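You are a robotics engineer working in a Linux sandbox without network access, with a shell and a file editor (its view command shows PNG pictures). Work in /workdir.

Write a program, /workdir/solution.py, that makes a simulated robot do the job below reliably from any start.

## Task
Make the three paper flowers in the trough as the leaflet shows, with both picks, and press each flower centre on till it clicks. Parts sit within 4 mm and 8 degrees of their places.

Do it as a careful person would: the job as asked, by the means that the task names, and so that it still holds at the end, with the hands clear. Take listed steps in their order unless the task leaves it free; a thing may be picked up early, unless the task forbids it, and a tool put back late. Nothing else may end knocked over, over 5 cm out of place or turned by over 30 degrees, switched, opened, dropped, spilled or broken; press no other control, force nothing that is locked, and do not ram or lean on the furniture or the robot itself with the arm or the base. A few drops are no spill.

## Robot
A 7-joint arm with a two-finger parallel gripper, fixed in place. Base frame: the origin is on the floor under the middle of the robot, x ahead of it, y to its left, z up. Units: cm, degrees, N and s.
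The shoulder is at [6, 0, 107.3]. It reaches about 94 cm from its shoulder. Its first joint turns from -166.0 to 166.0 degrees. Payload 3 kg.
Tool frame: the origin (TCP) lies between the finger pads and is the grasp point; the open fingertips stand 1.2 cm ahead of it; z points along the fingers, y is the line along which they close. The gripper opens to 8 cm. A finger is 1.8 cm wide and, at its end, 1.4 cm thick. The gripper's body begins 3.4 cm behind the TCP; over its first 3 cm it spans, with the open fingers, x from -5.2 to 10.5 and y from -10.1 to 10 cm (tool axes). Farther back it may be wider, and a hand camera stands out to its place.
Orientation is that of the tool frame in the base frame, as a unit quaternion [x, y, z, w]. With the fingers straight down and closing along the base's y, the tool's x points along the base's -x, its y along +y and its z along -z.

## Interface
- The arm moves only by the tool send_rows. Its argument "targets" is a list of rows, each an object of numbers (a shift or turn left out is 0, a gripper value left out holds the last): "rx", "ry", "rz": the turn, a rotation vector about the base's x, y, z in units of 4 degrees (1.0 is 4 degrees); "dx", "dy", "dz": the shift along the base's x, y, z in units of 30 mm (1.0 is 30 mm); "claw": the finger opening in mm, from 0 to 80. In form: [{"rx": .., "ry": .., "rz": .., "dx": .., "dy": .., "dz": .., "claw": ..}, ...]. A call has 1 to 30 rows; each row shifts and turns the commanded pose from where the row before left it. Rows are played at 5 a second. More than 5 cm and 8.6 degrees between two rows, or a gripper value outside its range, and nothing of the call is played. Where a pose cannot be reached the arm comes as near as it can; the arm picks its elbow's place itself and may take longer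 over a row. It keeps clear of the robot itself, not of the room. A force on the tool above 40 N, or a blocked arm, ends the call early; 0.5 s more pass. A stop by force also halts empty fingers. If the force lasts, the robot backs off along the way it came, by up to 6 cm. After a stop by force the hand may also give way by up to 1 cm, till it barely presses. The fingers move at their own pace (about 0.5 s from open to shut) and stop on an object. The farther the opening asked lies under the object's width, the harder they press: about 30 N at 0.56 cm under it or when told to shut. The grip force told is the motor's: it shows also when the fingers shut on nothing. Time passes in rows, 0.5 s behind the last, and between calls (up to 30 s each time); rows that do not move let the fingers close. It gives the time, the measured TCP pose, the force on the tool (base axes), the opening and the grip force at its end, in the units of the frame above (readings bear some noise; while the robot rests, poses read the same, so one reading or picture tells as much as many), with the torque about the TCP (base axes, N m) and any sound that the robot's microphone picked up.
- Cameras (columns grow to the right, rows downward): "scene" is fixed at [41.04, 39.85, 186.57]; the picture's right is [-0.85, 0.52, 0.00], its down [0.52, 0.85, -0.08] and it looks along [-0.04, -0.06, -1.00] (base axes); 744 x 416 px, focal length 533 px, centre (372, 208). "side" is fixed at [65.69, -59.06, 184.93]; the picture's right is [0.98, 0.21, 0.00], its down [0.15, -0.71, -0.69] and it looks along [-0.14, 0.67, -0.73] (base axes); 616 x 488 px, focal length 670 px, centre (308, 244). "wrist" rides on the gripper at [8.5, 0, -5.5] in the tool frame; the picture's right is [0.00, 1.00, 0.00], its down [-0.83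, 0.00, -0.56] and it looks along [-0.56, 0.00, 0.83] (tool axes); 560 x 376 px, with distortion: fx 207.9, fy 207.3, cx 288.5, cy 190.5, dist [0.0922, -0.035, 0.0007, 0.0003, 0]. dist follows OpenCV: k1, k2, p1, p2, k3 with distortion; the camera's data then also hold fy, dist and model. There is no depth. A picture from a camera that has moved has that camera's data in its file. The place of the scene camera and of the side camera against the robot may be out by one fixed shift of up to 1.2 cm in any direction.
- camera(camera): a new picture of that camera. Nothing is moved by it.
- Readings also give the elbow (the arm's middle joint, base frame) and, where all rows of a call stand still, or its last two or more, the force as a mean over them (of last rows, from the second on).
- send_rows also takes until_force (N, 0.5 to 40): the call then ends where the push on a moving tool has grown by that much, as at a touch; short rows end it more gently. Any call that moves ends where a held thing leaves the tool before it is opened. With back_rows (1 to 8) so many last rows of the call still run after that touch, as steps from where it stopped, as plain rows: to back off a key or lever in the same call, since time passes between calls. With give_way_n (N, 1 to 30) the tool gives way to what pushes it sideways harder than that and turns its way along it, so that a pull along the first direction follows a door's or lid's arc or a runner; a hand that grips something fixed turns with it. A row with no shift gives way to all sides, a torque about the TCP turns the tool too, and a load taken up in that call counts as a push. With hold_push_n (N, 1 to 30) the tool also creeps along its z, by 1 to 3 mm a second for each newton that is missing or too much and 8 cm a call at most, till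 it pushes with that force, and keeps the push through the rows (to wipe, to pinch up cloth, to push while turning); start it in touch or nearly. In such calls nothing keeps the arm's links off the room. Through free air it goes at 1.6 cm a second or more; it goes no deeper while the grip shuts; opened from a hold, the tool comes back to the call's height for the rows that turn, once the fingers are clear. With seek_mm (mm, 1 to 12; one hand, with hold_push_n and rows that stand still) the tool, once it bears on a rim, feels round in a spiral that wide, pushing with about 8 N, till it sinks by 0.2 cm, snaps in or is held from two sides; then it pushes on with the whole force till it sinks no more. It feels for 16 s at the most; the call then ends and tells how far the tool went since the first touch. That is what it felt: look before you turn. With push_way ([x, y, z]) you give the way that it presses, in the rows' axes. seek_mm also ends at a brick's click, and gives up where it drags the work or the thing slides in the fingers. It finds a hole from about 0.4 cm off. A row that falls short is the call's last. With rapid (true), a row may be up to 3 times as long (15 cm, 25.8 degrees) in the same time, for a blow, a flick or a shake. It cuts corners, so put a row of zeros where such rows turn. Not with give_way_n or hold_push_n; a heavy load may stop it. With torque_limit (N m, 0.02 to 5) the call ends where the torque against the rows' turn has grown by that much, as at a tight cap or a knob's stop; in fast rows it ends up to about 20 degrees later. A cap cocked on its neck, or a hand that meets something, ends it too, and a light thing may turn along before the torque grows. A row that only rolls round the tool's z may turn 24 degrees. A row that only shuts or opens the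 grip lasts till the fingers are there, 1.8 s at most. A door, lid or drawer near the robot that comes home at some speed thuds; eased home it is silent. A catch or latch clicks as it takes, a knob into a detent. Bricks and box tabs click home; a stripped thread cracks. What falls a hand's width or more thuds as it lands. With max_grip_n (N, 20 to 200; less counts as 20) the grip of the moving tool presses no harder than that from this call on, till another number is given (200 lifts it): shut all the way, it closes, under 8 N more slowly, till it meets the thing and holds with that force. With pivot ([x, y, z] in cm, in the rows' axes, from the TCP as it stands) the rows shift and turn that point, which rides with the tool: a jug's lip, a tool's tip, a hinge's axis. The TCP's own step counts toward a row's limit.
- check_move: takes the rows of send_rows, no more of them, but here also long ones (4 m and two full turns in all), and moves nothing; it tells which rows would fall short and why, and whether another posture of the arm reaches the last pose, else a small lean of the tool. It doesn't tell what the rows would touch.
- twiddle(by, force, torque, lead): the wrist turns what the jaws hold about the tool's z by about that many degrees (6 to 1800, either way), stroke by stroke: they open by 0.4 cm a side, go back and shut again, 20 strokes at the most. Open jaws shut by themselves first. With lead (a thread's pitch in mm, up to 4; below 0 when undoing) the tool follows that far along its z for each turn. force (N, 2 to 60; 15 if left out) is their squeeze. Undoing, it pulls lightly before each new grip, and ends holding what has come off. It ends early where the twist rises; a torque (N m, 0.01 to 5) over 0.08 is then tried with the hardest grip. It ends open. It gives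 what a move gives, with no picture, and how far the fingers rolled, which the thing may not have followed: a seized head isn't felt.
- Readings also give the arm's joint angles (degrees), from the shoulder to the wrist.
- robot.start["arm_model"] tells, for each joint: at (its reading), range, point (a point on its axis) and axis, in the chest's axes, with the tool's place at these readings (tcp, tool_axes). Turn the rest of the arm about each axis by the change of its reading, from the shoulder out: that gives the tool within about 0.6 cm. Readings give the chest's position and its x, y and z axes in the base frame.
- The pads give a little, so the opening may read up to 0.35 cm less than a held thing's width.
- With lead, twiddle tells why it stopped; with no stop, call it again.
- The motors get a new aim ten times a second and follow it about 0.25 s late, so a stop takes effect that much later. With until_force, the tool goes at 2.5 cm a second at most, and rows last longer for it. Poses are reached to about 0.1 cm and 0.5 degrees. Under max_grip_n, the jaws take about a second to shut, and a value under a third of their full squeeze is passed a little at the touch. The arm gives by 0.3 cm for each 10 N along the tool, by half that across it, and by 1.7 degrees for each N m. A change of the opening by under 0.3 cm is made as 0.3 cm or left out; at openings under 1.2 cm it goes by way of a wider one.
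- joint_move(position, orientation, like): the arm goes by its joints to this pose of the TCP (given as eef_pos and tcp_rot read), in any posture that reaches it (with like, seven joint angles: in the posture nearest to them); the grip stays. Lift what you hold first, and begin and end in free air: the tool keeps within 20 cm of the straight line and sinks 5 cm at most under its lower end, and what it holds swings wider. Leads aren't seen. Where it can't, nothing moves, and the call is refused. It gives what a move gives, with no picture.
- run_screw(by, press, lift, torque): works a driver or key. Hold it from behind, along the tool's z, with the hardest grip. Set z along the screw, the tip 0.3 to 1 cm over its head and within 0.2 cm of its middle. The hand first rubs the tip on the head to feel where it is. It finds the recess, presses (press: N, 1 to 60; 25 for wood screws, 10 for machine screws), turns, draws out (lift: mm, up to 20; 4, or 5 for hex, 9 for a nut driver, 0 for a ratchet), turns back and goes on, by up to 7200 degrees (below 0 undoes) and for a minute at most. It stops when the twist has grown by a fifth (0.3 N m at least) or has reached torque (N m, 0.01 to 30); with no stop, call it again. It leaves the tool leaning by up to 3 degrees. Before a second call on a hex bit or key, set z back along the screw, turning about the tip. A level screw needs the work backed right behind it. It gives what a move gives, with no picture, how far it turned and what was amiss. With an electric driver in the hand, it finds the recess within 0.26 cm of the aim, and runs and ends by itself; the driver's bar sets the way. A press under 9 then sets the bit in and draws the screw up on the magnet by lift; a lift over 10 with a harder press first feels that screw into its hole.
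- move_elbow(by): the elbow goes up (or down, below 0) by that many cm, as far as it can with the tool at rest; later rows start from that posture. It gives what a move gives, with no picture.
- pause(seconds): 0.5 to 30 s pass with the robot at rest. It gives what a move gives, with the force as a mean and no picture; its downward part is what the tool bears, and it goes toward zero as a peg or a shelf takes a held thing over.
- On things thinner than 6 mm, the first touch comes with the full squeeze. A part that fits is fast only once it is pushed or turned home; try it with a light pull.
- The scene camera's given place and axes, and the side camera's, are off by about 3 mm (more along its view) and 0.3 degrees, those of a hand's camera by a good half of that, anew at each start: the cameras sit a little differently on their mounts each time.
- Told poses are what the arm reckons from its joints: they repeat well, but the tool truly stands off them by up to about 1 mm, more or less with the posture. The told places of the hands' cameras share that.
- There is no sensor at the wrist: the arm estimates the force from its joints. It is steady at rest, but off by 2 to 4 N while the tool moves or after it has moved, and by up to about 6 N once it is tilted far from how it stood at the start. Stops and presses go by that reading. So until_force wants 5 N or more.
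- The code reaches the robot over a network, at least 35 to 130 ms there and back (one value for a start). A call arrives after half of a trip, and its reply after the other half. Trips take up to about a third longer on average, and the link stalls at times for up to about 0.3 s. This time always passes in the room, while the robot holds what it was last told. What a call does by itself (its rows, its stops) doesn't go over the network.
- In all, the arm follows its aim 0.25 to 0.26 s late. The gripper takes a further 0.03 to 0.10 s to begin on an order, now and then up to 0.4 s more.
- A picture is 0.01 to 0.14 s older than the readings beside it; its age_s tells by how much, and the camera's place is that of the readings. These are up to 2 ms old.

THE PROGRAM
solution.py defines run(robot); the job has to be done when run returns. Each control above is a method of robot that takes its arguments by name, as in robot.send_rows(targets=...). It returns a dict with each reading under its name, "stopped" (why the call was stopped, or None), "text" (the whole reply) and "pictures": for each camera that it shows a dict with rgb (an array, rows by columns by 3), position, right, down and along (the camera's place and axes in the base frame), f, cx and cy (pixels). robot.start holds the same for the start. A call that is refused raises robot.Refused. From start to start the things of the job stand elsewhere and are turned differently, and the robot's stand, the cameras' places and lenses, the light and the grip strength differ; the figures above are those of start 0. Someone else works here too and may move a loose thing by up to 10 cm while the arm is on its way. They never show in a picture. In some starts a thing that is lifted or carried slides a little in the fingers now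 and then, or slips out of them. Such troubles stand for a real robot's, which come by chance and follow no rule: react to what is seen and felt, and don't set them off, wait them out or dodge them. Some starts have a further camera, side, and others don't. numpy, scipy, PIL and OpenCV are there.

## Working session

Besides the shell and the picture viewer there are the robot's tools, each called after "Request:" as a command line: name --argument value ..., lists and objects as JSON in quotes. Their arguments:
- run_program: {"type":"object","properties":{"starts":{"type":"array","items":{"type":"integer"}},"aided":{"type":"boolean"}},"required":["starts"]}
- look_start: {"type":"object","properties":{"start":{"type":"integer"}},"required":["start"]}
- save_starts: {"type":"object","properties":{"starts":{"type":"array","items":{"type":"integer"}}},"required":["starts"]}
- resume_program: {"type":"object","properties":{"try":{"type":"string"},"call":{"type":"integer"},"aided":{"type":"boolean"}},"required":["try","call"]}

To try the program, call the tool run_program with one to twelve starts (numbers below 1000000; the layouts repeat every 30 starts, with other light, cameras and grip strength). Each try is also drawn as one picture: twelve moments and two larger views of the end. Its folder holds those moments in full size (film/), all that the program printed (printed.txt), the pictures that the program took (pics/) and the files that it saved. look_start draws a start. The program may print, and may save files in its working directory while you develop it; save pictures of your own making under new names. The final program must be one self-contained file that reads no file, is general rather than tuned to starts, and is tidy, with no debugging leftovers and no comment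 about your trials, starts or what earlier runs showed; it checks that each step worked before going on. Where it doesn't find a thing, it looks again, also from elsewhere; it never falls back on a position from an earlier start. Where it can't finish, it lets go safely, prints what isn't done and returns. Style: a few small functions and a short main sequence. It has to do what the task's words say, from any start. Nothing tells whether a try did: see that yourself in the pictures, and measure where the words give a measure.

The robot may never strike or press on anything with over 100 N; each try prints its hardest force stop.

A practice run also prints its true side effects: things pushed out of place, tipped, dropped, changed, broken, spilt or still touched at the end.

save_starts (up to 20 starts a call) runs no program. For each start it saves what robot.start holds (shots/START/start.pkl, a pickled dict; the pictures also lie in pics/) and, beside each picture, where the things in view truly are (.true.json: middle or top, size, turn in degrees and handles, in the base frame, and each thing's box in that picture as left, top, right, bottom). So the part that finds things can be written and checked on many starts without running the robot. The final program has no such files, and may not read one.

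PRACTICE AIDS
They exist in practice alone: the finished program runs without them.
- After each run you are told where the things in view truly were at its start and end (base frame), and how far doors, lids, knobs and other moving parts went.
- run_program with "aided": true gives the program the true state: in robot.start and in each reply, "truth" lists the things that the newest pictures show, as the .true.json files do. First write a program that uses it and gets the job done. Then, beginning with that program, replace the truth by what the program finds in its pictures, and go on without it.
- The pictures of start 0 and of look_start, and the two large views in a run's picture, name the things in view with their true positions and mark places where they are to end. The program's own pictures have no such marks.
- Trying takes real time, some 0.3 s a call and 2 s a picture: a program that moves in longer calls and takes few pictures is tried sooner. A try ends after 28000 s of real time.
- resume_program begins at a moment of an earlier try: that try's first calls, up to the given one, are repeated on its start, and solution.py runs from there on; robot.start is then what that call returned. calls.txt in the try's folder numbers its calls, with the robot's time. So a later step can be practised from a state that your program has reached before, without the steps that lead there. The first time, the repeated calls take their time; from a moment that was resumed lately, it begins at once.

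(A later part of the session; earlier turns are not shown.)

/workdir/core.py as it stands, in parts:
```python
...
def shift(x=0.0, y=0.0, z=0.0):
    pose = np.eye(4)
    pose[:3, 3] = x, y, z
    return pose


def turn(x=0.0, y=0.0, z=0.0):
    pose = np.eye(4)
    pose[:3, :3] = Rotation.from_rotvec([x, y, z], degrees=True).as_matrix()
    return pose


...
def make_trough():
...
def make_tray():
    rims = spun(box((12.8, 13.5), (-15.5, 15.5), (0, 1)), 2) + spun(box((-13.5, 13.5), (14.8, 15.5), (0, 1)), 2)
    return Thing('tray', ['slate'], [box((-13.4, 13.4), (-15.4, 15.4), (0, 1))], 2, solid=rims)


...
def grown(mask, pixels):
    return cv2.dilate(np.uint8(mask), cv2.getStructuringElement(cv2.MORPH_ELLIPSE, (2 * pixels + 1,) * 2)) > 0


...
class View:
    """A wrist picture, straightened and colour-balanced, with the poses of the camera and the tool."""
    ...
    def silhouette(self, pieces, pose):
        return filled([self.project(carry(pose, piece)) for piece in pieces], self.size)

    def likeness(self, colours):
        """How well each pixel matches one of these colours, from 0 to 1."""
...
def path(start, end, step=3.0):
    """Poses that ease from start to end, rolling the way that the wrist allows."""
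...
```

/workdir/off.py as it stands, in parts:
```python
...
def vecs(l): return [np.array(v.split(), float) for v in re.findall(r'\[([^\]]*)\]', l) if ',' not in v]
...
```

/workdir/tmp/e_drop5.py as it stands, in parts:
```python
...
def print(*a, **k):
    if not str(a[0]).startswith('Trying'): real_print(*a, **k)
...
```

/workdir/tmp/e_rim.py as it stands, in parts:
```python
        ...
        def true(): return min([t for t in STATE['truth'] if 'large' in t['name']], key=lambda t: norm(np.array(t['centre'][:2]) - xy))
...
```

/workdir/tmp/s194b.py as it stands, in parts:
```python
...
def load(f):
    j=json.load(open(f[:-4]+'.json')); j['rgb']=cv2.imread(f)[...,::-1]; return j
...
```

```bash
cd /workdir && cat > tmp/traystat.py <<'E'
import sys; sys.path.insert(0,'.')
from off import *
import os
seen={}
for d in sorted(glob.glob('runs/0[3-6]*')):
    s=int(d.split('start')[1])
    if not os.path.exists(d+'/log.txt'): continue
    L=open(d+'/log.txt').read().split('\n')
    t=[l for l in L if l.startswith('table')]
    if not t: continue
    seen[s]=(d,t[0])
for s,(d,t) in sorted(seen.items()):
    fs=sorted(glob.glob(d+'/pics/*_wrist.png'), key=lambda f: int(f.split('/')[-1].split('_')[0]))
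    dj=sorted(glob.glob(d+'/d*_table.jpg'))
    if not dj or len(fs)<4: continue
    n=int(dj[0].split('/d')[-1][:3])
    whites=[]
    for f in fs[1:n+1]:
        j=json.load(open(f[:-4]+'.json')); j['rgb']=cv2.imread(f)[...,::-1]
        v=View(j,8,np.zeros(3),whites); whites.append(v.white)
    P=[shift(*p)@turn(z=float(y)) for p,y in zip(vecs(t)[:3], re.findall(r'yaw (\S+)',t))]
    tray=make_tray(); tr=make_trough()
    out=[]
    for p in P[1:]:
        m=v.silhouette(tray.pieces,p)&~v.hidden
        c=np.median(v.rgb[m],0); out.append(cv2.cvtColor(np.float32([[c]]),cv2.COLOR_RGB2HSV)[0,0]); out.append(np.median(v.likeness(['slate'])[m]))
    m=v.silhouette(tr.pieces,P[0])
    ring=grown(m,10)&~grown(m,5)
    tab=np.median(v.rgb[ring],0)
    clay=m&(v.likeness(['clay'])>.3); soil=m&(v.likeness(['soil'])>.3)
    print(s,n,'white',v.white/v.white[1],'tray',out[0],f'{out[1]:.2f}',out[2],f'{out[3]:.2f}','table',tab/tab[1],'clay',np.median(v.hsv[clay],0),'soil',np.median(v.hsv[soil],0))
E
python3 tmp/traystat.py > tmp/traystat.txt; wc -l tmp/traystat.txt; sort -t'[' -k3.9,3.16 tmp/traystat.txt | awk '{print}' | cut -c1-200 | head -130
```

```text
85 tmp/traystat.txt
145 4 white [0.99 1.   0.96] tray [215.02   0.06   0.74] 0.81 [214.4    0.07   0.66] 0.62 table [1.01 1.   0.97] clay [22.38  0.39  0.82] soil [44.04  0.16  0.95]
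156 2 white [1.02 1.   0.95] tray [211.64   0.06   0.64] 0.97 [216.35   0.1    0.7 ] 0.97 table [1.03 1.   0.96] clay [21.86  0.34  0.88] soil [40.04  0.17  0.95]
158 2 white [0.98 1.   0.96] tray [227.41   0.06   0.77] 0.57 [231.11   0.07   0.67] 0.53 table [1.06 1.   0.96] clay [22.53  0.37  0.82] soil [39.44  0.16  0.93]
181 2 white [1.08 1.   0.88] tray [229.67   0.06   0.71] 0.82 [228.38   0.08   0.71] 0.65 table [1.05 1.   0.98] clay [20.51  0.37  0.85] soil [35.36  0.18  0.95]
273 2 white [1.   1.   0.98] tray [222.07   0.06   0.79] 0.67 [220.43   0.08   0.68] 0.78 table [1.03 1.   0.96] clay [22.44  0.31  0.94] soil [42.5   0.14  0.95]
4 2 white [1.02 1.   0.96] tray [221.13   0.06   0.74] 0.86 [225.33   0.09   0.7 ] 0.89 table [1.03 1.   0.97] clay [20.68  0.36  0.85] soil [41.2   0.16  0.94]
171 2 white [1.05 1.   0.96] tray [219.3    0.07   0.74] 0.99 [223.55   0.11   0.72] 0.97 table [1.03 1.   0.97] clay [20.87  0.31  0.87] soil [39.03  0.16  0.94]
173 2 white [1.05 1.   0.94] tray [221.76   0.07   0.77] 0.98 [224.14   0.1    0.7 ] 0.95 table [1.02 1.   0.97] clay [20.28  0.37  0.87] soil [40.16  0.15  0.94]
22 2 white [1.01 1.   0.96] tray [220.14   0.07   0.76] 0.88 [216.22   0.09   0.67] 0.90 table [1.09 1.   0.89] clay [21.84  0.38  0.82] soil [42.54  0.15  0.94]
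3 2 white [1.03 1.   0.94] tray [226.37   0.07   0.69] 0.92 [228.53   0.09   0.67] 0.86 table [1.05 1.   0.98] clay [19.44  0.37  0.89] soil [36.73  0.16  0.94]
10 2 white [1.05 1.   0.91] tray [226.21   0.08   0.68] 0.85 [227.56   0.09   0.72] 0.79 table [1.05 1.   0.97] clay [20.77  0.38  0.84] soil [38.51  0.16  0.95]
153 2 white [0.98 1.   0.96] tray [224.68   0.08   0.72] 0.89 [228.19   0.08   0.72] 0.74 table [1.03 1.   0.97] clay [20.59  0.37  0.89] soil [41.07  0.15  0.97]
159 2 white [1.   1.   0.98] tray [217.12   0.08   0.75] 0.95 [219.69   0.09   0.7 ] 0.96 table [1.04 1.   0.96] clay [20.87  0.39  0.8 ] soil [41.86  0.16  0.93]
164 2 white [1.02 1.   0.96] tray [218.06   0.08   0.75] 0.98 [219.99   0.1    0.72] 0.96 table [1.02 1.   0.97] clay [20.66  0.39  0.86] soil [43.03  0.14  0.97]
168 2 white [1.05 1.   0.94] tray [225.07   0.08   0.73] 0.95 [225.47   0.1    0.7 ] 0.90 table [1.03 1.   0.98] clay [20.98  0.34  0.88] soil [39.48  0.16  0.97]
170 2 white [1.02 1.   0.96] tray [217.85   0.08   0.71] 0.99 [221.36   0.1    0.74] 0.98 table [1.03 1.   0.97] clay [22.18  0.36  0.83] soil [40.71  0.15  0.94]
174 2 white [1.08 1.   0.91] tray [229.58   0.08   0.72] 0.83 [228.31   0.08   0.7 ] 0.67 table [1.04 1.   0.97] clay [20.19  0.38  0.82] soil [39.24  0.16  0.96]
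175 4 white [1.03 1.   0.95] tray [219.15   0.08   0.73] 0.97 [222.18   0.09   0.7 ] 0.91 table [1.01 1.   0.98] clay [20.67  0.36  0.84] soil [41.75  0.15  0.95]
184 2 white [1.12 1.   0.88] tray [225.77   0.08   0.71] 0.94 [226.68   0.11   0.7 ] 0.91 table [1.03 1.   0.98] clay [19.34  0.39  0.86] soil [36.58  0.17  0.92]
186 2 white [1.04 1.   0.94] tray [221.26   0.08   0.77] 0.97 [219.19   0.09   0.73] 0.93 table [1.02 1.   0.98] clay [21.3   0.35  0.84] soil [42.47  0.15  0.96]
193 2 white [1.05 1.   0.94] tray [222.4    0.08   0.7 ] 0.95 [225.45   0.09   0.67] 0.91 table [1.05 1.   0.96] clay [21.32  0.35  0.91] soil [38.84  0.16  0.95]
197 2 white [1.06 1.   0.94] tray [223.96   0.08   0.72] 0.99 [222.34   0.1    0.7 ] 0.98 table [1.02 1.   0.97] clay [21.78  0.35  0.87] soil [40.82  0.15  0.96]
213 3 white [1.04 1.   0.96] tray [212.53   0.08   0.81] 1.00 [219.64   0.14   0.81] 0.98 table [1.03 1.   1.  ] clay [18.4   0.37  0.82] soil [39.36  0.22  0.7 ]
28 2 white [1.   1.   1.01] tray [208.8    0.08   0.75] 0.94 [215.86   0.14   0.68] 0.96 table [1.01 1.   0.97] clay [19.42  0.37  0.77] soil [40.82  0.16  0.91]
12 2 white [1.01 1.   0.97] tray [218.3    0.09   0.74] 0.99 [221.68   0.12   0.71] 0.98 table [1.03 1.   0.98] clay [18.87  0.41  0.77] soil [39.67  0.15  0.93]
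14 2 white [1.05 1.   0.91] tray [217.82   0.09   0.7 ] 0.99 [220.75   0.11   0.65] 0.97 table [1.03 1.   0.98] clay [19.45  0.43  0.84] soil [37.93  0.16  0.95]
147 2 white [1.01 1.   0.96] tray [214.05   0.09   0.69] 0.95 [214.04   0.13   0.72] 0.95 table [1.03 1.   0.97] clay [20.6   0.29  0.9 ] soil [41.22  0.14  0.94]
148 2 white [1.03 1.   0.96] tray [216.38   0.09   0.72] 0.99 [220.36   0.15   0.68] 0.99 table [1.02 1.   0.99] clay [18.78  0.37  0.75] soil [37.63  0.15  0.89]
160 2 white [1.03 1.   0.95] tray [223.83   0.09   0.74] 0.98 [225.26   0.11   0.71] 0.96 table [1.04 1.   0.97] clay [19.68  0.32  0.9 ] soil [39.79  0.15  0.96]
165 2 white [1.02 1.   0.97] tray [221.15   0.09   0.71] 0.99 [222.86   0.11   0.71] 0.98 table [1.03 1.   0.98] clay [19.69  0.36  0.84] soil [39.1   0.15  0.94]
167 2 white [1.   1.   0.95] tray [220.22   0.09   0.75] 0.97 [216.77   0.09   0.66] 0.95 table [1.02 1.   0.97] clay [22.31  0.34  0.86] soil [41.28  0.15  0.95]
172 2 white [1.   1.   0.94] tray [211.89   0.09   0.67] 0.97 [216.84   0.11   0.69] 0.96 table [1.05 1.   0.94] clay [20.36  0.41  0.77] soil [39.27  0.17  0.87]
177 2 white [1.05 1.   0.92] tray [224.41   0.09   0.72] 0.99 [223.99   0.1    0.62] 0.95 table [1.04 1.   0.97] clay [20.82  0.33  0.84] soil [37.97  0.16  0.91]
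183 2 white [1.04 1.   0.98] tray [219.05   0.09   0.75] 1.00 [221.59   0.11   0.72] 0.99 table [1.03 1.   0.98] clay [19.37  0.33  0.89] soil [40.64  0.14  0.94]
188 2 white [1.05 1.   0.93] tray [216.8    0.09   0.71] 0.98 [220.21   0.11   0.72] 0.97 table [1.04 1.   0.97] clay [21.93  0.36  0.82] soil [38.98  0.16  0.91]
190 2 white [0.98 1.   0.97] tray [216.     0.09   0.74] 0.99 [218.85   0.1    0.74] 0.97 table [1.03 1.   0.96] clay [20.24  0.31  0.89] soil [42.43  0.14  0.96]
191 2 white [1.   1.   0.94] tray [217.49   0.09   0.75] 0.98 [220.38   0.1    0.7 ] 0.98 table [1.03 1.   0.96] clay [21.06  0.33  0.91] soil [41.56  0.15  0.95]
192 2 white [1.01 1.   0.95] tray [221.45   0.09   0.75] 0.99 [224.09   0.11   0.72] 0.98 table [1.03 1.   0.98] clay [18.56  0.42  0.78] soil [39.86  0.15  0.94]
200 2 white [1.02 1.   0.96] tray [218.23   0.09   0.75] 0.99 [221.78   0.11   0.71] 0.98 table [1.03 1.   0.97] clay [21.51  0.35  0.84] soil [39.89  0.15  0.95]
26 2 white [1.03 1.   0.93] tray [216.7    0.09   0.73] 0.98 [217.24   0.11   0.68] 0.97 table [1.03 1.   0.97] clay [21.33  0.34  0.84] soil [39.92  0.15  0.95]
144 2 white [1.05 1.   0.95] tray [225.49   0.1    0.73] 0.98 [223.27   0.1    0.68] 0.96 table [1.03 1.   0.97] clay [19.68  0.36  0.81] soil [38.73  0.16  0.95]
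151 2 white [1.02 1.   0.97] tray [216.36   0.1    0.73] 0.99 [221.31   0.12   0.74] 0.99 table [1.02 1.   0.98] clay [19.48  0.36  0.81] soil [39.31  0.15  0.94]
163 4 white [1.02 1.   0.96] tray [219.73   0.1    0.73] 0.99 [223.14   0.12   0.67] 0.99 table [1.03 1.   0.98] clay [20.89  0.31  0.89] soil [40.77  0.14  0.94]
169 2 white [1.02 1.   0.95] tray [219.92   0.1    0.72] 1.00 [222.64   0.11   0.73] 0.99 table [1.04 1.   0.98] clay [19.62  0.36  0.85] soil [39.37  0.15  0.96]
179 2 white [1.07 1.   0.9 ] tray [223.55   0.1    0.57] 0.97 [220.88   0.12   0.65] 0.97 table [1.03 1.   0.96] clay [20.11  0.38  0.82] soil [37.79  0.19  0.89]
180 2 white [1.02 1.   0.96] tray [218.65   0.1    0.74] 0.98 [221.63   0.12   0.69] 0.98 table [1.02 1.   0.98] clay [19.9   0.35  0.83] soil [38.64  0.16  0.92]
182 2 white [1.08 1.   0.89] tray [219.76   0.1    0.7 ] 1.00 [222.75   0.11   0.67] 0.99 table [1.03 1.   0.98] clay [19.75  0.41  0.85] soil [37.91  0.16  0.94]
187 2 white [1.05 1.   0.94] tray [215.81   0.1    0.73] 0.97 [218.76   0.11   0.74] 0.97 table [1.02 1.   0.97] clay [22.54  0.33  0.88] soil [43.08  0.13  0.97]
189 2 white [1.05 1.   0.95] tray [224.17   0.1    0.73] 0.99 [223.09   0.12   0.65] 0.98 table [1.04 1.   1.08] clay [18.19  0.43  0.74] soil [37.17  0.17  0.92]
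19 2 white [1.05 1.   0.94] tray [217.     0.1    0.68] 0.99 [218.88   0.1    0.72] 0.98 table [1.03 1.   0.97] clay [20.86  0.34  0.84] soil [40.44  0.15  0.94]
203 2 white [1.03 1.   0.95] tray [219.15   0.1    0.73] 0.98 [217.32   0.12   0.66] 0.97 table [1.02 1.   0.98] clay [19.92  0.38  0.86] soil [39.9   0.15  0.95]
8 2 white [1.03 1.   0.99] tray [216.79   0.1    0.84] 0.97 [216.16   0.14   0.72] 0.96 table [1.02 1.   0.98] clay [20.01  0.32  0.85] soil [41.4   0.14  0.93]
11 2 white [1.01 1.   1.  ] tray [217.03   0.11   0.76] 0.99 [219.4    0.14   0.74] 0.99 table [1.02 1.   0.98] clay [18.82  0.3   0.9 ] soil [40.36  0.13  0.95]
146 2 white [1.   1.   0.96] tray [218.63   0.11   0.72] 0.99 [219.42   0.12   0.69] 0.99 table [1.04 1.   0.98] clay [20.34  0.33  0.85] soil [38.9   0.15  0.95]
149 2 white [1.03 1.   0.94] tray [221.72   0.11   0.61] 0.99 [219.9    0.12   0.7 ] 0.99 table [1.03 1.   0.97] clay [19.49  0.33  0.84] soil [37.67  0.17  0.92]
150 2 white [1.02 1.   0.94] tray [213.97   0.11   0.71] 0.95 [217.1    0.12   0.71] 0.96 table [1.02 1.   0.98] clay [21.07  0.36  0.8 ] soil [39.69  0.16  0.89]
155 2 white [1.   1.   0.99] tray [213.58   0.11   0.79] 0.97 [215.94   0.15   0.73] 0.94 table [1.02 1.   0.98] clay [20.27  0.29  0.9 ] soil [42.77  0.13  0.98]
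161 2 white [1.02 1.   0.96] tray [218.38   0.11   0.71] 0.99 [220.65   0.12   0.73] 0.99 table [1.03 1.   0.97] clay [19.57  0.36  0.84] soil [38.52  0.15  0.92]
162 2 white [1.02 1.   0.97] tray [214.04   0.11   0.74] 0.96 [215.27   0.14   0.66] 0.95 table [1.02 1.   0.98] clay [19.26  0.4   0.74] soil [40.66  0.15  0.93]
185 2 white [1.02 1.   0.96] tray [216.07   0.11   0.76] 0.97 [218.18   0.12   0.65] 0.97 table [1.03 1.   0.97] clay [21.81  0.32  0.85] soil [41.28  0.14  0.92]
195 2 white [0.95 1.   1.  ] tray [218.55   0.11   0.69] 1.00 [221.46   0.13   0.7 ] 0.99 table [1.03 1.   0.98] clay [18.4   0.38  0.84] soil [37.06  0.15  0.93]
198 2 white [1.   1.   0.97] tray [214.25   0.11   0.76] 0.95 [217.17   0.15   0.71] 0.96 table [1.01 1.   0.99] clay [20.19  0.34  0.83] soil [41.41  0.14  0.96]
20 2 white [1.02 1.   0.97] tray [218.74   0.11   0.7 ] 0.99 [219.21   0.12   0.72] 0.98 table [1.03 1.   0.97] clay [21.37  0.32  0.83] soil [39.46  0.16  0.94]
201 2 white [0.97 1.   0.99] tray [212.35   0.11   0.72] 0.96 [217.28   0.15   0.68] 0.97 table [1.03 1.   0.98] clay [20.56  0.33  0.84] soil [38.76  0.15  0.93]
202 2 white [1.   1.   0.99] tray [216.95   0.11   0.74] 0.99 [218.59   0.12   0.74] 0.99 table [1.05 1.   0.96] clay [19.36  0.35  0.82] soil [40.62  0.14  0.93]
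178 2 white [1.02 1.   0.97] tray [221.34   0.12   0.59] 0.99 [223.58   0.14   0.67] 0.99 table [1.03 1.   0.97] clay [17.92  0.41  0.79] soil [40.53  0.21  0.8 ]
196 2 white [1.03 1.   0.92] tray [218.08   0.12   0.7 ] 0.99 [220.32   0.13   0.74] 0.98 table [1.02 1.   0.98] clay [20.11  0.38  0.79] soil [38.87  0.15  0.91]
199 2 white [1.04 1.   0.95] tray [219.8    0.12   0.68] 0.99 [219.02   0.12   0.73] 0.99 table [1.03 1.   0.97] clay [19.74  0.35  0.82] soil [39.81  0.15  0.93]
243 2 white [1.03 1.   0.94] tray [219.5    0.12   0.62] 0.99 [222.25   0.12   0.7 ] 0.99 table [1.03 1.   0.98] clay [19.02  0.39  0.79] soil [37.99  0.15  0.94]
276 2 white [1.02 1.   0.97] tray [213.85   0.12   0.74] 0.97 [217.22   0.14   0.71] 0.97 table [1.02 1.   0.99] clay [20.19  0.33  0.84] soil [39.99  0.15  0.92]
5 2 white [0.99 1.   0.96] tray [217.91   0.12   0.66] 0.99 [220.31   0.15   0.72] 0.98 table [1.02 1.   0.99] clay [19.74  0.32  0.9 ] soil [39.    0.15  0.98]
17 2 white [1.02 1.   0.97] tray [218.9    0.13   0.73] 0.99 [218.6    0.14   0.69] 0.99 table [1.02 1.   0.98] clay [19.68  0.32  0.85] soil [38.58  0.14  0.95]
176 2 white [1.   1.   0.99] tray [216.95   0.13   0.75] 0.96 [215.78   0.15   0.72] 0.96 table [1.03 1.   0.98] clay [19.49  0.31  0.8 ] soil [41.23  0.13  0.94]
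2 2 white [1.02 1.   0.93] tray [218.07   0.13   0.69] 0.98 [218.94   0.13   0.75] 0.97 table [1.02 1.   0.98] clay [19.56  0.37  0.82] soil [40.77  0.15  0.95]
7 2 white [1.02 1.   0.98] tray [219.64   0.13   0.7 ] 0.99 [219.7    0.13   0.74] 0.99 table [1.03 1.   0.98] clay [20.46  0.35  0.85] soil [39.96  0.15  0.96]
15 2 white [1.05 1.   0.94] tray [221.79   0.14   0.56] 0.99 [222.75   0.15   0.67] 0.99 table [1.04 1.   0.97] clay [17.26  0.4   0.74] soil [40.08  0.19  0.88]
152 2 white [1.03 1.   0.94] tray [217.65   0.14   0.69] 0.99 [220.43   0.14   0.72] 0.99 table [1.02 1.   0.98] clay [18.72  0.37  0.85] soil [38.52  0.15  0.95]
157 2 white [1.01 1.   0.99] tray [219.71   0.14   0.73] 0.99 [220.46   0.14   0.77] 0.99 table [1.02 1.   0.99] clay [19.88  0.29  0.89] soil [41.82  0.12  0.99]
166 2 white [0.99 1.   0.93] tray [214.26   0.14   0.73] 0.97 [215.65   0.18   0.68] 0.95 table [1.01 1.   0.99] clay [19.12  0.36  0.82] soil [39.37  0.14  0.91]
216 2 white [0.99 1.   0.98] tray [219.87   0.14   0.66] 0.99 [219.03   0.13   0.74] 0.98 table [1.03 1.   0.98] clay [20.37  0.35  0.8 ] soil [38.94  0.16  0.89]
1 2 white [1.   1.   0.95] tray [221.31   0.15   0.66] 0.99 [219.76   0.13   0.74] 0.98 table [1.03 1.   0.98] clay [20.87  0.35  0.83] soil [39.57  0.15  0.93]
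154 2 white [1.   1.   0.99] tray [218.91   0.15   0.63] 0.99 [220.2    0.15   0.74] 0.99 table [1.02 1.   0.98] clay [18.    0.35  0.79] soil [37.57  0.15  0.91]
18 2 white [1.01 1.   1.  ] tray [216.47   0.15   0.73] 0.98 [218.16   0.15   0.77] 0.98 table [1.01 1.   0.99] clay [18.87  0.29  0.87] soil [40.69  0.12  0.96]
9 2 white [1.02 1.   0.93] tray [218.98   0.15   0.58] 0.97 [218.47   0.17   0.66] 0.97 table [1.03 1.   0.97] clay [18.61  0.4   0.88] soil [42.01  0.18  0.84]
246 2 white [1.01 1.   0.94] tray [218.27   0.18   0.6 ] 0.98 [218.52   0.16   0.69] 0.98 table [1.03 1.   0.99] clay [18.99  0.33  0.81] soil [39.    0.16  0.86]
```

Request:
save_starts --starts '[1000,1001,1002,1003,1004,1005,1006,1007,1008,1009,1010,1011,1012,1013,1014,1015,1016,1017,1018,1019]'

```text
shots/1000: start.pkl, pics/000_scene.true.json, pics/000_wrist.true.json, pics/000_side.true.json
shots/1001: start.pkl, pics/000_scene.true.json, pics/000_wrist.true.json, pics/000_side.true.json
shots/1002: start.pkl, pics/000_scene.true.json, pics/000_wrist.true.json, pics/000_side.true.json
shots/1003: start.pkl, pics/000_scene.true.json, pics/000_wrist.true.json, pics/000_side.true.json
shots/1004: start.pkl, pics/000_scene.true.json, pics/000_wrist.true.json, pics/000_side.true.json
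shots/1005: start.pkl, pics/000_scene.true.json, pics/000_wrist.true.json, pics/000_side.true.json
shots/1006: start.pkl, pics/000_scene.true.json, pics/000_wrist.true.json, pics/000_side.true.json
shots/1007: start.pkl, pics/000_scene.true.json, pics/000_wrist.true.json, pics/000_side.true.json
shots/1008: start.pkl, pics/000_scene.true.json, pics/000_wrist.true.json, pics/000_side.true.json
shots/1009: start.pkl, pics/000_scene.true.json, pics/000_wrist.true.json, pics/000_side.true.json
shots/1010: start.pkl, pics/000_scene.true.json, pics/000_wrist.true.json, pics/000_side.true.json
shots/1011: start.pkl, pics/000_scene.true.json, pics/000_wrist.true.json, pics/000_side.true.json
shots/1012: start.pkl, pics/000_scene.true.json, pics/000_wrist.true.json, pics/000_side.true.json
shots/1013: start.pkl, pics/000_scene.true.json, pics/000_wrist.true.json, pics/000_side.true.json
shots/1014: start.pkl, pics/000_scene.true.json, pics/000_wrist.true.json, pics/000_side.true.json
shots/1015: start.pkl, pics/000_scene.true.json, pics/000_wrist.true.json, pics/000_side.true.json
shots/1016: start.pkl, pics/000_scene.true.json, pics/000_wrist.true.json, pics/000_side.true.json
shots/1017: start.pkl, pics/000_scene.true.json, pics/000_wrist.true.json, pics/000_side.true.json
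shots/1018: start.pkl, pics/000_scene.true.json, pics/000_wrist.true.json, pics/000_side.true.json
shots/1019: start.pkl, pics/000_scene.true.json, pics/000_wrist.true.json, pics/000_side.true.json
```

```bash
cd /workdir && python3 - <<'E'
import cv2, numpy as np
ims=[cv2.resize(cv2.imread(f'shots/{s}/pics/000_wrist.png'),(336,226),interpolation=cv2.INTER_AREA) for s in range(1000,1020)]
cv2.imwrite('tmp/v.png', np.vstack([np.hstack(ims[i:i+5]) for i in range(0,20,5)]))
E
python3 -c "
import json;d=json.load(open('/workdir/shots/1003/pics/000_wrist.true.json'));print(type(d));print(str(d)[:1500])"
```

```text
<class 'dict'>
{'time_s': 0.0, 'things': [{'name': 'flower trough', 'centre': [48.9, 39.6, 77.4], 'size': [23.4, 8.0, 4.9], 'yaw': 8.0, 'tilt': 0, 'foot_top_z': [75.0, 79.9], 'box': [419, 79, 531, 216]}, {'name': 'short stem', 'centre': [77.9, 24.0, 79.9], 'size': [0.9, 0.9, 8.8], 'yaw': -50.0, 'tilt': 0, 'foot_top_z': [75.5, 84.3], 'box': [346, 257, 357, 283]}, {'name': 'leaf pair', 'centre': [31.0, 46.6, 76.7], 'size': [5.7, 1.5, 0.9], 'yaw': -50.0, 'tilt': 0, 'foot_top_z': [76.3, 77.2], 'box': [546, 18, 591, 55]}, {'name': 'large petal ring', 'centre': [35.7, 65.5, 76.9], 'size': [5.6, 5.2, 1.1], 'yaw': -40.0, 'tilt': 0, 'foot_top_z': [76.3, 77.4]}, {'name': 'small petal ring', 'centre': [36.5, 53.2, 76.8], 'size': [4.0, 3.7, 1.0], 'yaw': -40.0, 'tilt': 0, 'foot_top_z': [76.3, 77.3], 'box': [573, 65, 600, 96]}, {'name': 'long stem', 'centre': [82.1, 19.0, 81.4], 'size': [0.9, 0.9, 11.8], 'yaw': -50.0, 'tilt': 0, 'foot_top_z': [75.5, 87.3], 'box': [325, 266, 336, 306]}, {'name': 'leaf pair', 'centre': [24.5, 52.1, 76.7], 'size': [5.7, 1.5, 0.9], 'yaw': -35.0, 'tilt': 0, 'foot_top_z': [76.3, 77.2]}, {'name': 'large petal ring', 'centre': [29.2, 71.0, 76.9], 'size':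 [5.6, 5.4, 1.1], 'yaw': -40.0, 'tilt': 0, 'foot_top_z': [76.3, 77.4]}, {'name': 'small petal ring', 'centre': [29.9, 58.6, 76.8], 'size': [4.0, 4.0, 1.0], 'yaw': -40.0, 'tilt': 0, 'foot_top_z': [76.3, 77.3]}, {'name': 'medium stem', 'centre': [73.7, 29.0, 80.6], 'size': [0.9, 0.9, 10.3], 'yaw': -50.0, 'tilt': 0, 'foot_top_z': [7
```

View /workdir/tmp/v.png

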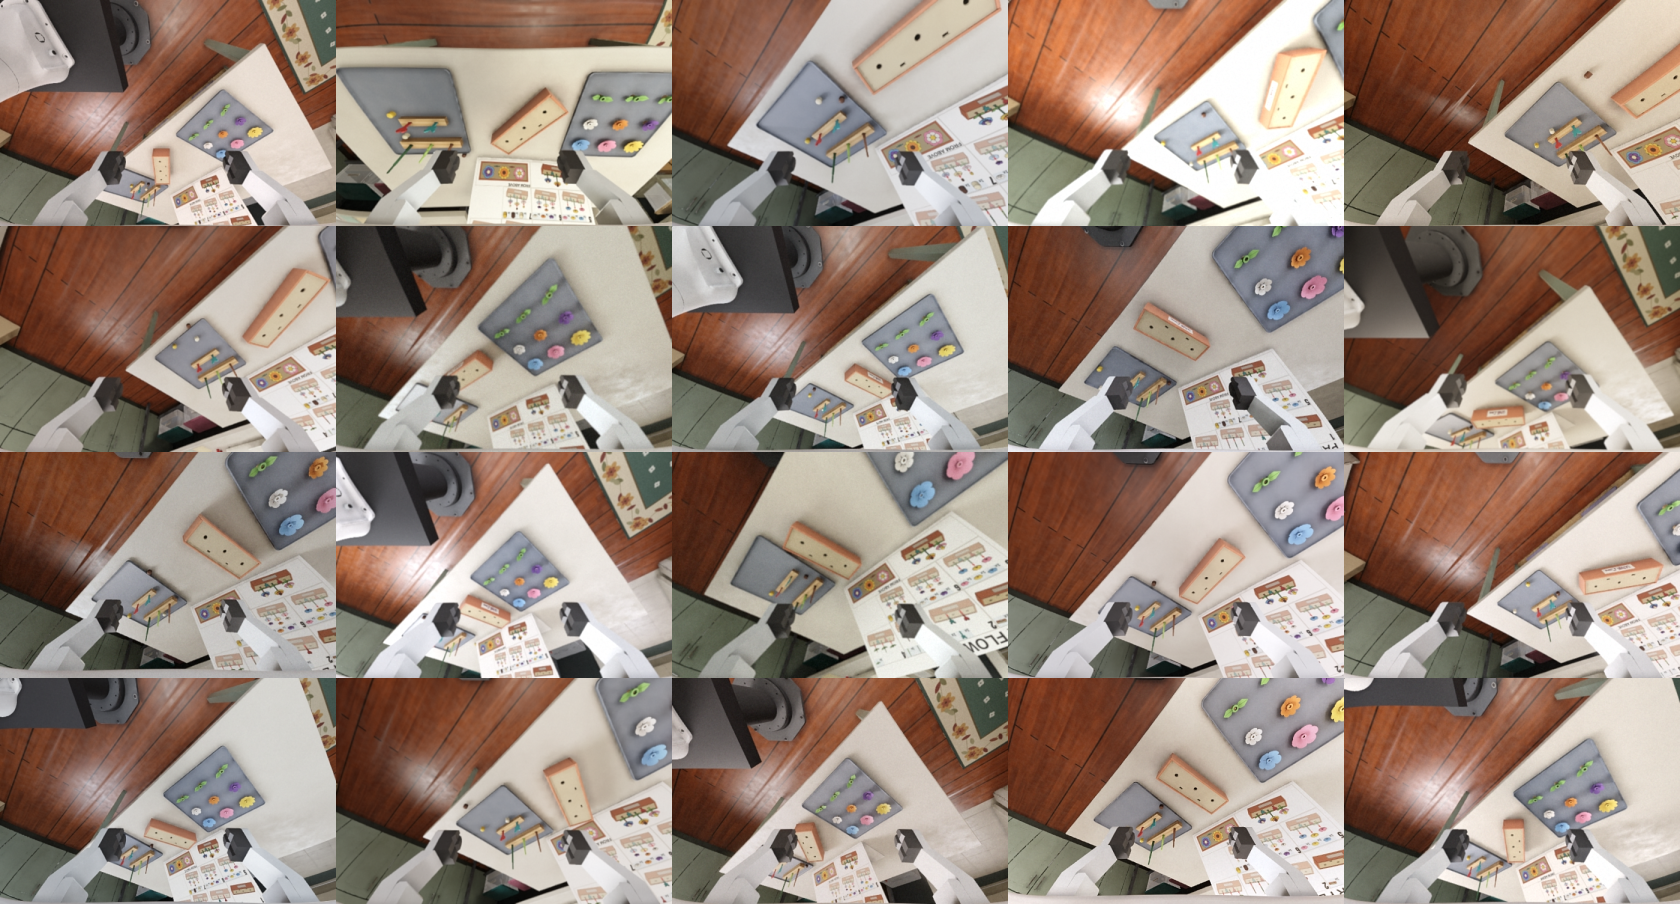

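Request:
save_starts --starts '[1020,1021,1022,1023,1024,1025,1026,1027,1028,1029,1030,1031,1032,1033,1034,1035,1036,1037,1038,1039]'

```text
shots/1020: start.pkl, pics/000_scene.true.json, pics/000_wrist.true.json, pics/000_side.true.json
shots/1021: start.pkl, pics/000_scene.true.json, pics/000_wrist.true.json, pics/000_side.true.json
shots/1022: start.pkl, pics/000_scene.true.json, pics/000_wrist.true.json, pics/000_side.true.json
shots/1023: start.pkl, pics/000_scene.true.json, pics/000_wrist.true.json, pics/000_side.true.json
shots/1024: start.pkl, pics/000_scene.true.json, pics/000_wrist.true.json, pics/000_side.true.json
shots/1025: start.pkl, pics/000_scene.true.json, pics/000_wrist.true.json, pics/000_side.true.json
shots/1026: start.pkl, pics/000_scene.true.json, pics/000_wrist.true.json, pics/000_side.true.json
shots/1027: start.pkl, pics/000_scene.true.json, pics/000_wrist.true.json, pics/000_side.true.json
shots/1028: start.pkl, pics/000_scene.true.json, pics/000_wrist.true.json, pics/000_side.true.json
shots/1029: start.pkl, pics/000_scene.true.json, pics/000_wrist.true.json, pics/000_side.true.json
shots/1030: start.pkl, pics/000_scene.true.json, pics/000_wrist.true.json, pics/000_side.true.json
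shots/1031: start.pkl, pics/000_scene.true.json, pics/000_wrist.true.json, pics/000_side.true.json
shots/1032: start.pkl, pics/000_scene.true.json, pics/000_wrist.true.json, pics/000_side.true.json
shots/1033: start.pkl, pics/000_scene.true.json, pics/000_wrist.true.json, pics/000_side.true.json
shots/1034: start.pkl, pics/000_scene.true.json, pics/000_wrist.true.json, pics/000_side.true.json
shots/1035: start.pkl, pics/000_scene.true.json, pics/000_wrist.true.json, pics/000_side.true.json
shots/1036: start.pkl, pics/000_scene.true.json, pics/000_wrist.true.json, pics/000_side.true.json
shots/1037: start.pkl, pics/000_scene.true.json, pics/000_wrist.true.json, pics/000_side.true.json
shots/1038: start.pkl, pics/000_scene.true.json, pics/000_wrist.true.json, pics/000_side.true.json
shots/1039: start.pkl, pics/000_scene.true.json, pics/000_wrist.true.json, pics/000_side.true.json
```

Request:
save_starts --starts '[1040,1041,1042,1043,1044,1045,1046,1047,1048,1049,1050,1051,1052,1053,1054,1055,1056,1057,1058,1059]'

```text
shots/1040: start.pkl, pics/000_scene.true.json, pics/000_wrist.true.json, pics/000_side.true.json
shots/1041: start.pkl, pics/000_scene.true.json, pics/000_wrist.true.json, pics/000_side.true.json
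shots/1042: start.pkl, pics/000_scene.true.json, pics/000_wrist.true.json, pics/000_side.true.json
shots/1043: start.pkl, pics/000_scene.true.json, pics/000_wrist.true.json, pics/000_side.true.json
shots/1044: start.pkl, pics/000_scene.true.json, pics/000_wrist.true.json, pics/000_side.true.json
shots/1045: start.pkl, pics/000_scene.true.json, pics/000_wrist.true.json, pics/000_side.true.json
shots/1046: start.pkl, pics/000_scene.true.json, pics/000_wrist.true.json, pics/000_side.true.json
shots/1047: start.pkl, pics/000_scene.true.json, pics/000_wrist.true.json, pics/000_side.true.json
shots/1048: start.pkl, pics/000_scene.true.json, pics/000_wrist.true.json, pics/000_side.true.json
shots/1049: start.pkl, pics/000_scene.true.json, pics/000_wrist.true.json, pics/000_side.true.json
shots/1050: start.pkl, pics/000_scene.true.json, pics/000_wrist.true.json, pics/000_side.true.json
shots/1051: start.pkl, pics/000_scene.true.json, pics/000_wrist.true.json, pics/000_side.true.json
shots/1052: start.pkl, pics/000_scene.true.json, pics/000_wrist.true.json, pics/000_side.true.json
shots/1053: start.pkl, pics/000_scene.true.json, pics/000_wrist.true.json, pics/000_side.true.json
shots/1054: start.pkl, pics/000_scene.true.json, pics/000_wrist.true.json, pics/000_side.true.json
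shots/1055: start.pkl, pics/000_scene.true.json, pics/000_wrist.true.json, pics/000_side.true.json
shots/1056: start.pkl, pics/000_scene.true.json, pics/000_wrist.true.json, pics/000_side.true.json
shots/1057: start.pkl, pics/000_scene.true.json, pics/000_wrist.true.json, pics/000_side.true.json
shots/1058: start.pkl, pics/000_scene.true.json, pics/000_wrist.true.json, pics/000_side.true.json
shots/1059: start.pkl, pics/000_scene.true.json, pics/000_wrist.true.json, pics/000_side.true.json
```

Request:
save_starts --starts '[1060,1061,1062,1063,1064,1065,1066,1067,1068,1069,1070,1071,1072,1073,1074,1075,1076,1077,1078,1079]'

```text
shots/1060: start.pkl, pics/000_scene.true.json, pics/000_wrist.true.json, pics/000_side.true.json
shots/1061: start.pkl, pics/000_scene.true.json, pics/000_wrist.true.json, pics/000_side.true.json
shots/1062: start.pkl, pics/000_scene.true.json, pics/000_wrist.true.json, pics/000_side.true.json
shots/1063: start.pkl, pics/000_scene.true.json, pics/000_wrist.true.json, pics/000_side.true.json
shots/1064: start.pkl, pics/000_scene.true.json, pics/000_wrist.true.json, pics/000_side.true.json
shots/1065: start.pkl, pics/000_scene.true.json, pics/000_wrist.true.json, pics/000_side.true.json
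shots/1066: start.pkl, pics/000_scene.true.json, pics/000_wrist.true.json, pics/000_side.true.json
shots/1067: start.pkl, pics/000_scene.true.json, pics/000_wrist.true.json, pics/000_side.true.json
shots/1068: start.pkl, pics/000_scene.true.json, pics/000_wrist.true.json, pics/000_side.true.json
shots/1069: start.pkl, pics/000_scene.true.json, pics/000_wrist.true.json, pics/000_side.true.json
shots/1070: start.pkl, pics/000_scene.true.json, pics/000_wrist.true.json, pics/000_side.true.json
shots/1071: start.pkl, pics/000_scene.true.json, pics/000_wrist.true.json, pics/000_side.true.json
shots/1072: start.pkl, pics/000_scene.true.json, pics/000_wrist.true.json, pics/000_side.true.json
shots/1073: start.pkl, pics/000_scene.true.json, pics/000_wrist.true.json, pics/000_side.true.json
shots/1074: start.pkl, pics/000_scene.true.json, pics/000_wrist.true.json, pics/000_side.true.json
shots/1075: start.pkl, pics/000_scene.true.json, pics/000_wrist.true.json, pics/000_side.true.json
shots/1076: start.pkl, pics/000_scene.true.json, pics/000_wrist.true.json, pics/000_side.true.json
shots/1077: start.pkl, pics/000_scene.true.json, pics/000_wrist.true.json, pics/000_side.true.json
shots/1078: start.pkl, pics/000_scene.true.json, pics/000_wrist.true.json, pics/000_side.true.json
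shots/1079: start.pkl, pics/000_scene.true.json, pics/000_wrist.true.json, pics/000_side.true.json
```

Request:
save_starts --starts '[1080,1081,1082,1083,1084,1085,1086,1087,1088,1089,1090,1091,1092,1093,1094,1095,1096,1097,1098,1099]'

```text
shots/1080: start.pkl, pics/000_scene.true.json, pics/000_wrist.true.json, pics/000_side.true.json
shots/1081: start.pkl, pics/000_scene.true.json, pics/000_wrist.true.json, pics/000_side.true.json
shots/1082: start.pkl, pics/000_scene.true.json, pics/000_wrist.true.json, pics/000_side.true.json
shots/1083: start.pkl, pics/000_scene.true.json, pics/000_wrist.true.json, pics/000_side.true.json
shots/1084: start.pkl, pics/000_scene.true.json, pics/000_wrist.true.json, pics/000_side.true.json
shots/1085: start.pkl, pics/000_scene.true.json, pics/000_wrist.true.json, pics/000_side.true.json
shots/1086: start.pkl, pics/000_scene.true.json, pics/000_wrist.true.json, pics/000_side.true.json
shots/1087: start.pkl, pics/000_scene.true.json, pics/000_wrist.true.json, pics/000_side.true.json
shots/1088: start.pkl, pics/000_scene.true.json, pics/000_wrist.true.json, pics/000_side.true.json
shots/1089: start.pkl, pics/000_scene.true.json, pics/000_wrist.true.json, pics/000_side.true.json
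shots/1090: start.pkl, pics/000_scene.true.json, pics/000_wrist.true.json, pics/000_side.true.json
shots/1091: start.pkl, pics/000_scene.true.json, pics/000_wrist.true.json, pics/000_side.true.json
shots/1092: start.pkl, pics/000_scene.true.json, pics/000_wrist.true.json, pics/000_side.true.json
shots/1093: start.pkl, pics/000_scene.true.json, pics/000_wrist.true.json, pics/000_side.true.json
shots/1094: start.pkl, pics/000_scene.true.json, pics/000_wrist.true.json, pics/000_side.true.json
shots/1095: start.pkl, pics/000_scene.true.json, pics/000_wrist.true.json, pics/000_side.true.json
shots/1096: start.pkl, pics/000_scene.true.json, pics/000_wrist.true.json, pics/000_side.true.json
shots/1097: start.pkl, pics/000_scene.true.json, pics/000_wrist.true.json, pics/000_side.true.json
shots/1098: start.pkl, pics/000_scene.true.json, pics/000_wrist.true.json, pics/000_side.true.json
shots/1099: start.pkl, pics/000_scene.true.json, pics/000_wrist.true.json, pics/000_side.true.json
```

Request:
save_starts --starts '[1100,1101,1102,1103,1104,1105,1106,1107,1108,1109,1110,1111,1112,1113,1114,1115,1116,1117,1118,1119]'

```text
shots/1100: start.pkl, pics/000_scene.true.json, pics/000_wrist.true.json, pics/000_side.true.json
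shots/1101: start.pkl, pics/000_scene.true.json, pics/000_wrist.true.json, pics/000_side.true.json
shots/1102: start.pkl, pics/000_scene.true.json, pics/000_wrist.true.json, pics/000_side.true.json
shots/1103: start.pkl, pics/000_scene.true.json, pics/000_wrist.true.json, pics/000_side.true.json
shots/1104: start.pkl, pics/000_scene.true.json, pics/000_wrist.true.json, pics/000_side.true.json
shots/1105: start.pkl, pics/000_scene.true.json, pics/000_wrist.true.json, pics/000_side.true.json
shots/1106: start.pkl, pics/000_scene.true.json, pics/000_wrist.true.json, pics/000_side.true.json
shots/1107: start.pkl, pics/000_scene.true.json, pics/000_wrist.true.json, pics/000_side.true.json
shots/1108: start.pkl, pics/000_scene.true.json, pics/000_wrist.true.json, pics/000_side.true.json
shots/1109: start.pkl, pics/000_scene.true.json, pics/000_wrist.true.json, pics/000_side.true.json
shots/1110: start.pkl, pics/000_scene.true.json, pics/000_wrist.true.json, pics/000_side.true.json
shots/1111: start.pkl, pics/000_scene.true.json, pics/000_wrist.true.json, pics/000_side.true.json
shots/1112: start.pkl, pics/000_scene.true.json, pics/000_wrist.true.json, pics/000_side.true.json
shots/1113: start.pkl, pics/000_scene.true.json, pics/000_wrist.true.json, pics/000_side.true.json
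shots/1114: start.pkl, pics/000_scene.true.json, pics/000_wrist.true.json, pics/000_side.true.json
shots/1115: start.pkl, pics/000_scene.true.json, pics/000_wrist.true.json, pics/000_side.true.json
shots/1116: start.pkl, pics/000_scene.true.json, pics/000_wrist.true.json, pics/000_side.true.json
shots/1117: start.pkl, pics/000_scene.true.json, pics/000_wrist.true.json, pics/000_side.true.json
shots/1118: start.pkl, pics/000_scene.true.json, pics/000_wrist.true.json, pics/000_side.true.json
shots/1119: start.pkl, pics/000_scene.true.json, pics/000_wrist.true.json, pics/000_side.true.json
```

Request:
save_starts --starts '[1120,1121,1122,1123,1124,1125,1126,1127,1128,1129,1130,1131,1132,1133,1134,1135,1136,1137,1138,1139]'

```text
shots/1120: start.pkl, pics/000_scene.true.json, pics/000_wrist.true.json, pics/000_side.true.json
shots/1121: start.pkl, pics/000_scene.true.json, pics/000_wrist.true.json, pics/000_side.true.json
shots/1122: start.pkl, pics/000_scene.true.json, pics/000_wrist.true.json, pics/000_side.true.json
shots/1123: start.pkl, pics/000_scene.true.json, pics/000_wrist.true.json, pics/000_side.true.json
shots/1124: start.pkl, pics/000_scene.true.json, pics/000_wrist.true.json, pics/000_side.true.json
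shots/1125: start.pkl, pics/000_scene.true.json, pics/000_wrist.true.json, pics/000_side.true.json
shots/1126: start.pkl, pics/000_scene.true.json, pics/000_wrist.true.json, pics/000_side.true.json
shots/1127: start.pkl, pics/000_scene.true.json, pics/000_wrist.true.json, pics/000_side.true.json
shots/1128: start.pkl, pics/000_scene.true.json, pics/000_wrist.true.json, pics/000_side.true.json
shots/1129: start.pkl, pics/000_scene.true.json, pics/000_wrist.true.json, pics/000_side.true.json
shots/1130: start.pkl, pics/000_scene.true.json, pics/000_wrist.true.json, pics/000_side.true.json
shots/1131: start.pkl, pics/000_scene.true.json, pics/000_wrist.true.json, pics/000_side.true.json
shots/1132: start.pkl, pics/000_scene.true.json, pics/000_wrist.true.json, pics/000_side.true.json
shots/1133: start.pkl, pics/000_scene.true.json, pics/000_wrist.true.json, pics/000_side.true.json
shots/1134: start.pkl, pics/000_scene.true.json, pics/000_wrist.true.json, pics/000_side.true.json
shots/1135: start.pkl, pics/000_scene.true.json, pics/000_wrist.true.json, pics/000_side.true.json
shots/1136: start.pkl, pics/000_scene.true.json, pics/000_wrist.true.json, pics/000_side.true.json
shots/1137: start.pkl, pics/000_scene.true.json, pics/000_wrist.true.json, pics/000_side.true.json
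shots/1138: start.pkl, pics/000_scene.true.json, pics/000_wrist.true.json, pics/000_side.true.json
shots/1139: start.pkl, pics/000_scene.true.json, pics/000_wrist.true.json, pics/000_side.true.json
```

Request:
save_starts --starts '[1140,1141,1142,1143,1144,1145,1146,1147,1148,1149,1150,1151,1152,1153,1154,1155,1156,1157,1158,1159]'

```text
shots/1140: start.pkl, pics/000_scene.true.json, pics/000_wrist.true.json, pics/000_side.true.json
shots/1141: start.pkl, pics/000_scene.true.json, pics/000_wrist.true.json, pics/000_side.true.json
shots/1142: start.pkl, pics/000_scene.true.json, pics/000_wrist.true.json, pics/000_side.true.json
shots/1143: start.pkl, pics/000_scene.true.json, pics/000_wrist.true.json, pics/000_side.true.json
shots/1144: start.pkl, pics/000_scene.true.json, pics/000_wrist.true.json, pics/000_side.true.json
shots/1145: start.pkl, pics/000_scene.true.json, pics/000_wrist.true.json, pics/000_side.true.json
shots/1146: start.pkl, pics/000_scene.true.json, pics/000_wrist.true.json, pics/000_side.true.json
shots/1147: start.pkl, pics/000_scene.true.json, pics/000_wrist.true.json, pics/000_side.true.json
shots/1148: start.pkl, pics/000_scene.true.json, pics/000_wrist.true.json, pics/000_side.true.json
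shots/1149: start.pkl, pics/000_scene.true.json, pics/000_wrist.true.json, pics/000_side.true.json
shots/1150: start.pkl, pics/000_scene.true.json, pics/000_wrist.true.json, pics/000_side.true.json
shots/1151: start.pkl, pics/000_scene.true.json, pics/000_wrist.true.json, pics/000_side.true.json
shots/1152: start.pkl, pics/000_scene.true.json, pics/000_wrist.true.json, pics/000_side.true.json
shots/1153: start.pkl, pics/000_scene.true.json, pics/000_wrist.true.json, pics/000_side.true.json
shots/1154: start.pkl, pics/000_scene.true.json, pics/000_wrist.true.json, pics/000_side.true.json
shots/1155: start.pkl, pics/000_scene.true.json, pics/000_wrist.true.json, pics/000_side.true.json
shots/1156: start.pkl, pics/000_scene.true.json, pics/000_wrist.true.json, pics/000_side.true.json
shots/1157: start.pkl, pics/000_scene.true.json, pics/000_wrist.true.json, pics/000_side.true.json
shots/1158: start.pkl, pics/000_scene.true.json, pics/000_wrist.true.json, pics/000_side.true.json
shots/1159: start.pkl, pics/000_scene.true.json, pics/000_wrist.true.json, pics/000_side.true.json
```

```bash
cd /workdir && python3 -c "
import json;d=json.load(open('/workdir/shots/1003/pics/000_scene.true.json'))
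for t in d['things']: print(t['name'],t['centre'],t['size'],t['yaw'])"
```

```text
flower trough [48.9, 39.6, 77.4] [23.4, 8.0, 4.9] 8.0
short stem [77.9, 24.0, 79.9] [0.9, 0.9, 8.8] -50.0
leaf pair [31.0, 46.6, 76.7] [5.7, 1.5, 0.9] -50.0
large petal ring [35.7, 65.5, 76.9] [5.6, 5.2, 1.1] -40.0
small petal ring [36.5, 53.2, 76.8] [4.0, 3.7, 1.0] -40.0
long stem [82.1, 19.0, 81.4] [0.9, 0.9, 11.8] -50.0
leaf pair [24.5, 52.1, 76.7] [5.7, 1.5, 0.9] -35.0
large petal ring [29.2, 71.0, 76.9] [5.6, 5.4, 1.1] -40.0
small petal ring [29.9, 58.6, 76.8] [4.0, 4.0, 1.0] -40.0
medium stem [73.7, 29.0, 80.6] [0.9, 0.9, 10.3] -50.0
leaf pair [18.0, 57.5, 76.7] [5.7, 1.5, 0.9] -20.0
large petal ring [42.3, 60.0, 76.9] [5.4, 5.5, 1.1] -40.0
small petal ring [23.5, 64.0, 76.8] [3.9, 3.9, 1.0] -40.0
heart pick [73.2, 15.6, 78.3] [2.6, 0.3, 5.7] -50.0
butterfly pick [68.4, 21.3, 78.3] [2.8, 0.3, 5.7] -50.0
flower centre [72.0, 0.8, 76.3] [1.6, 1.6, 1.6] 175.0
```

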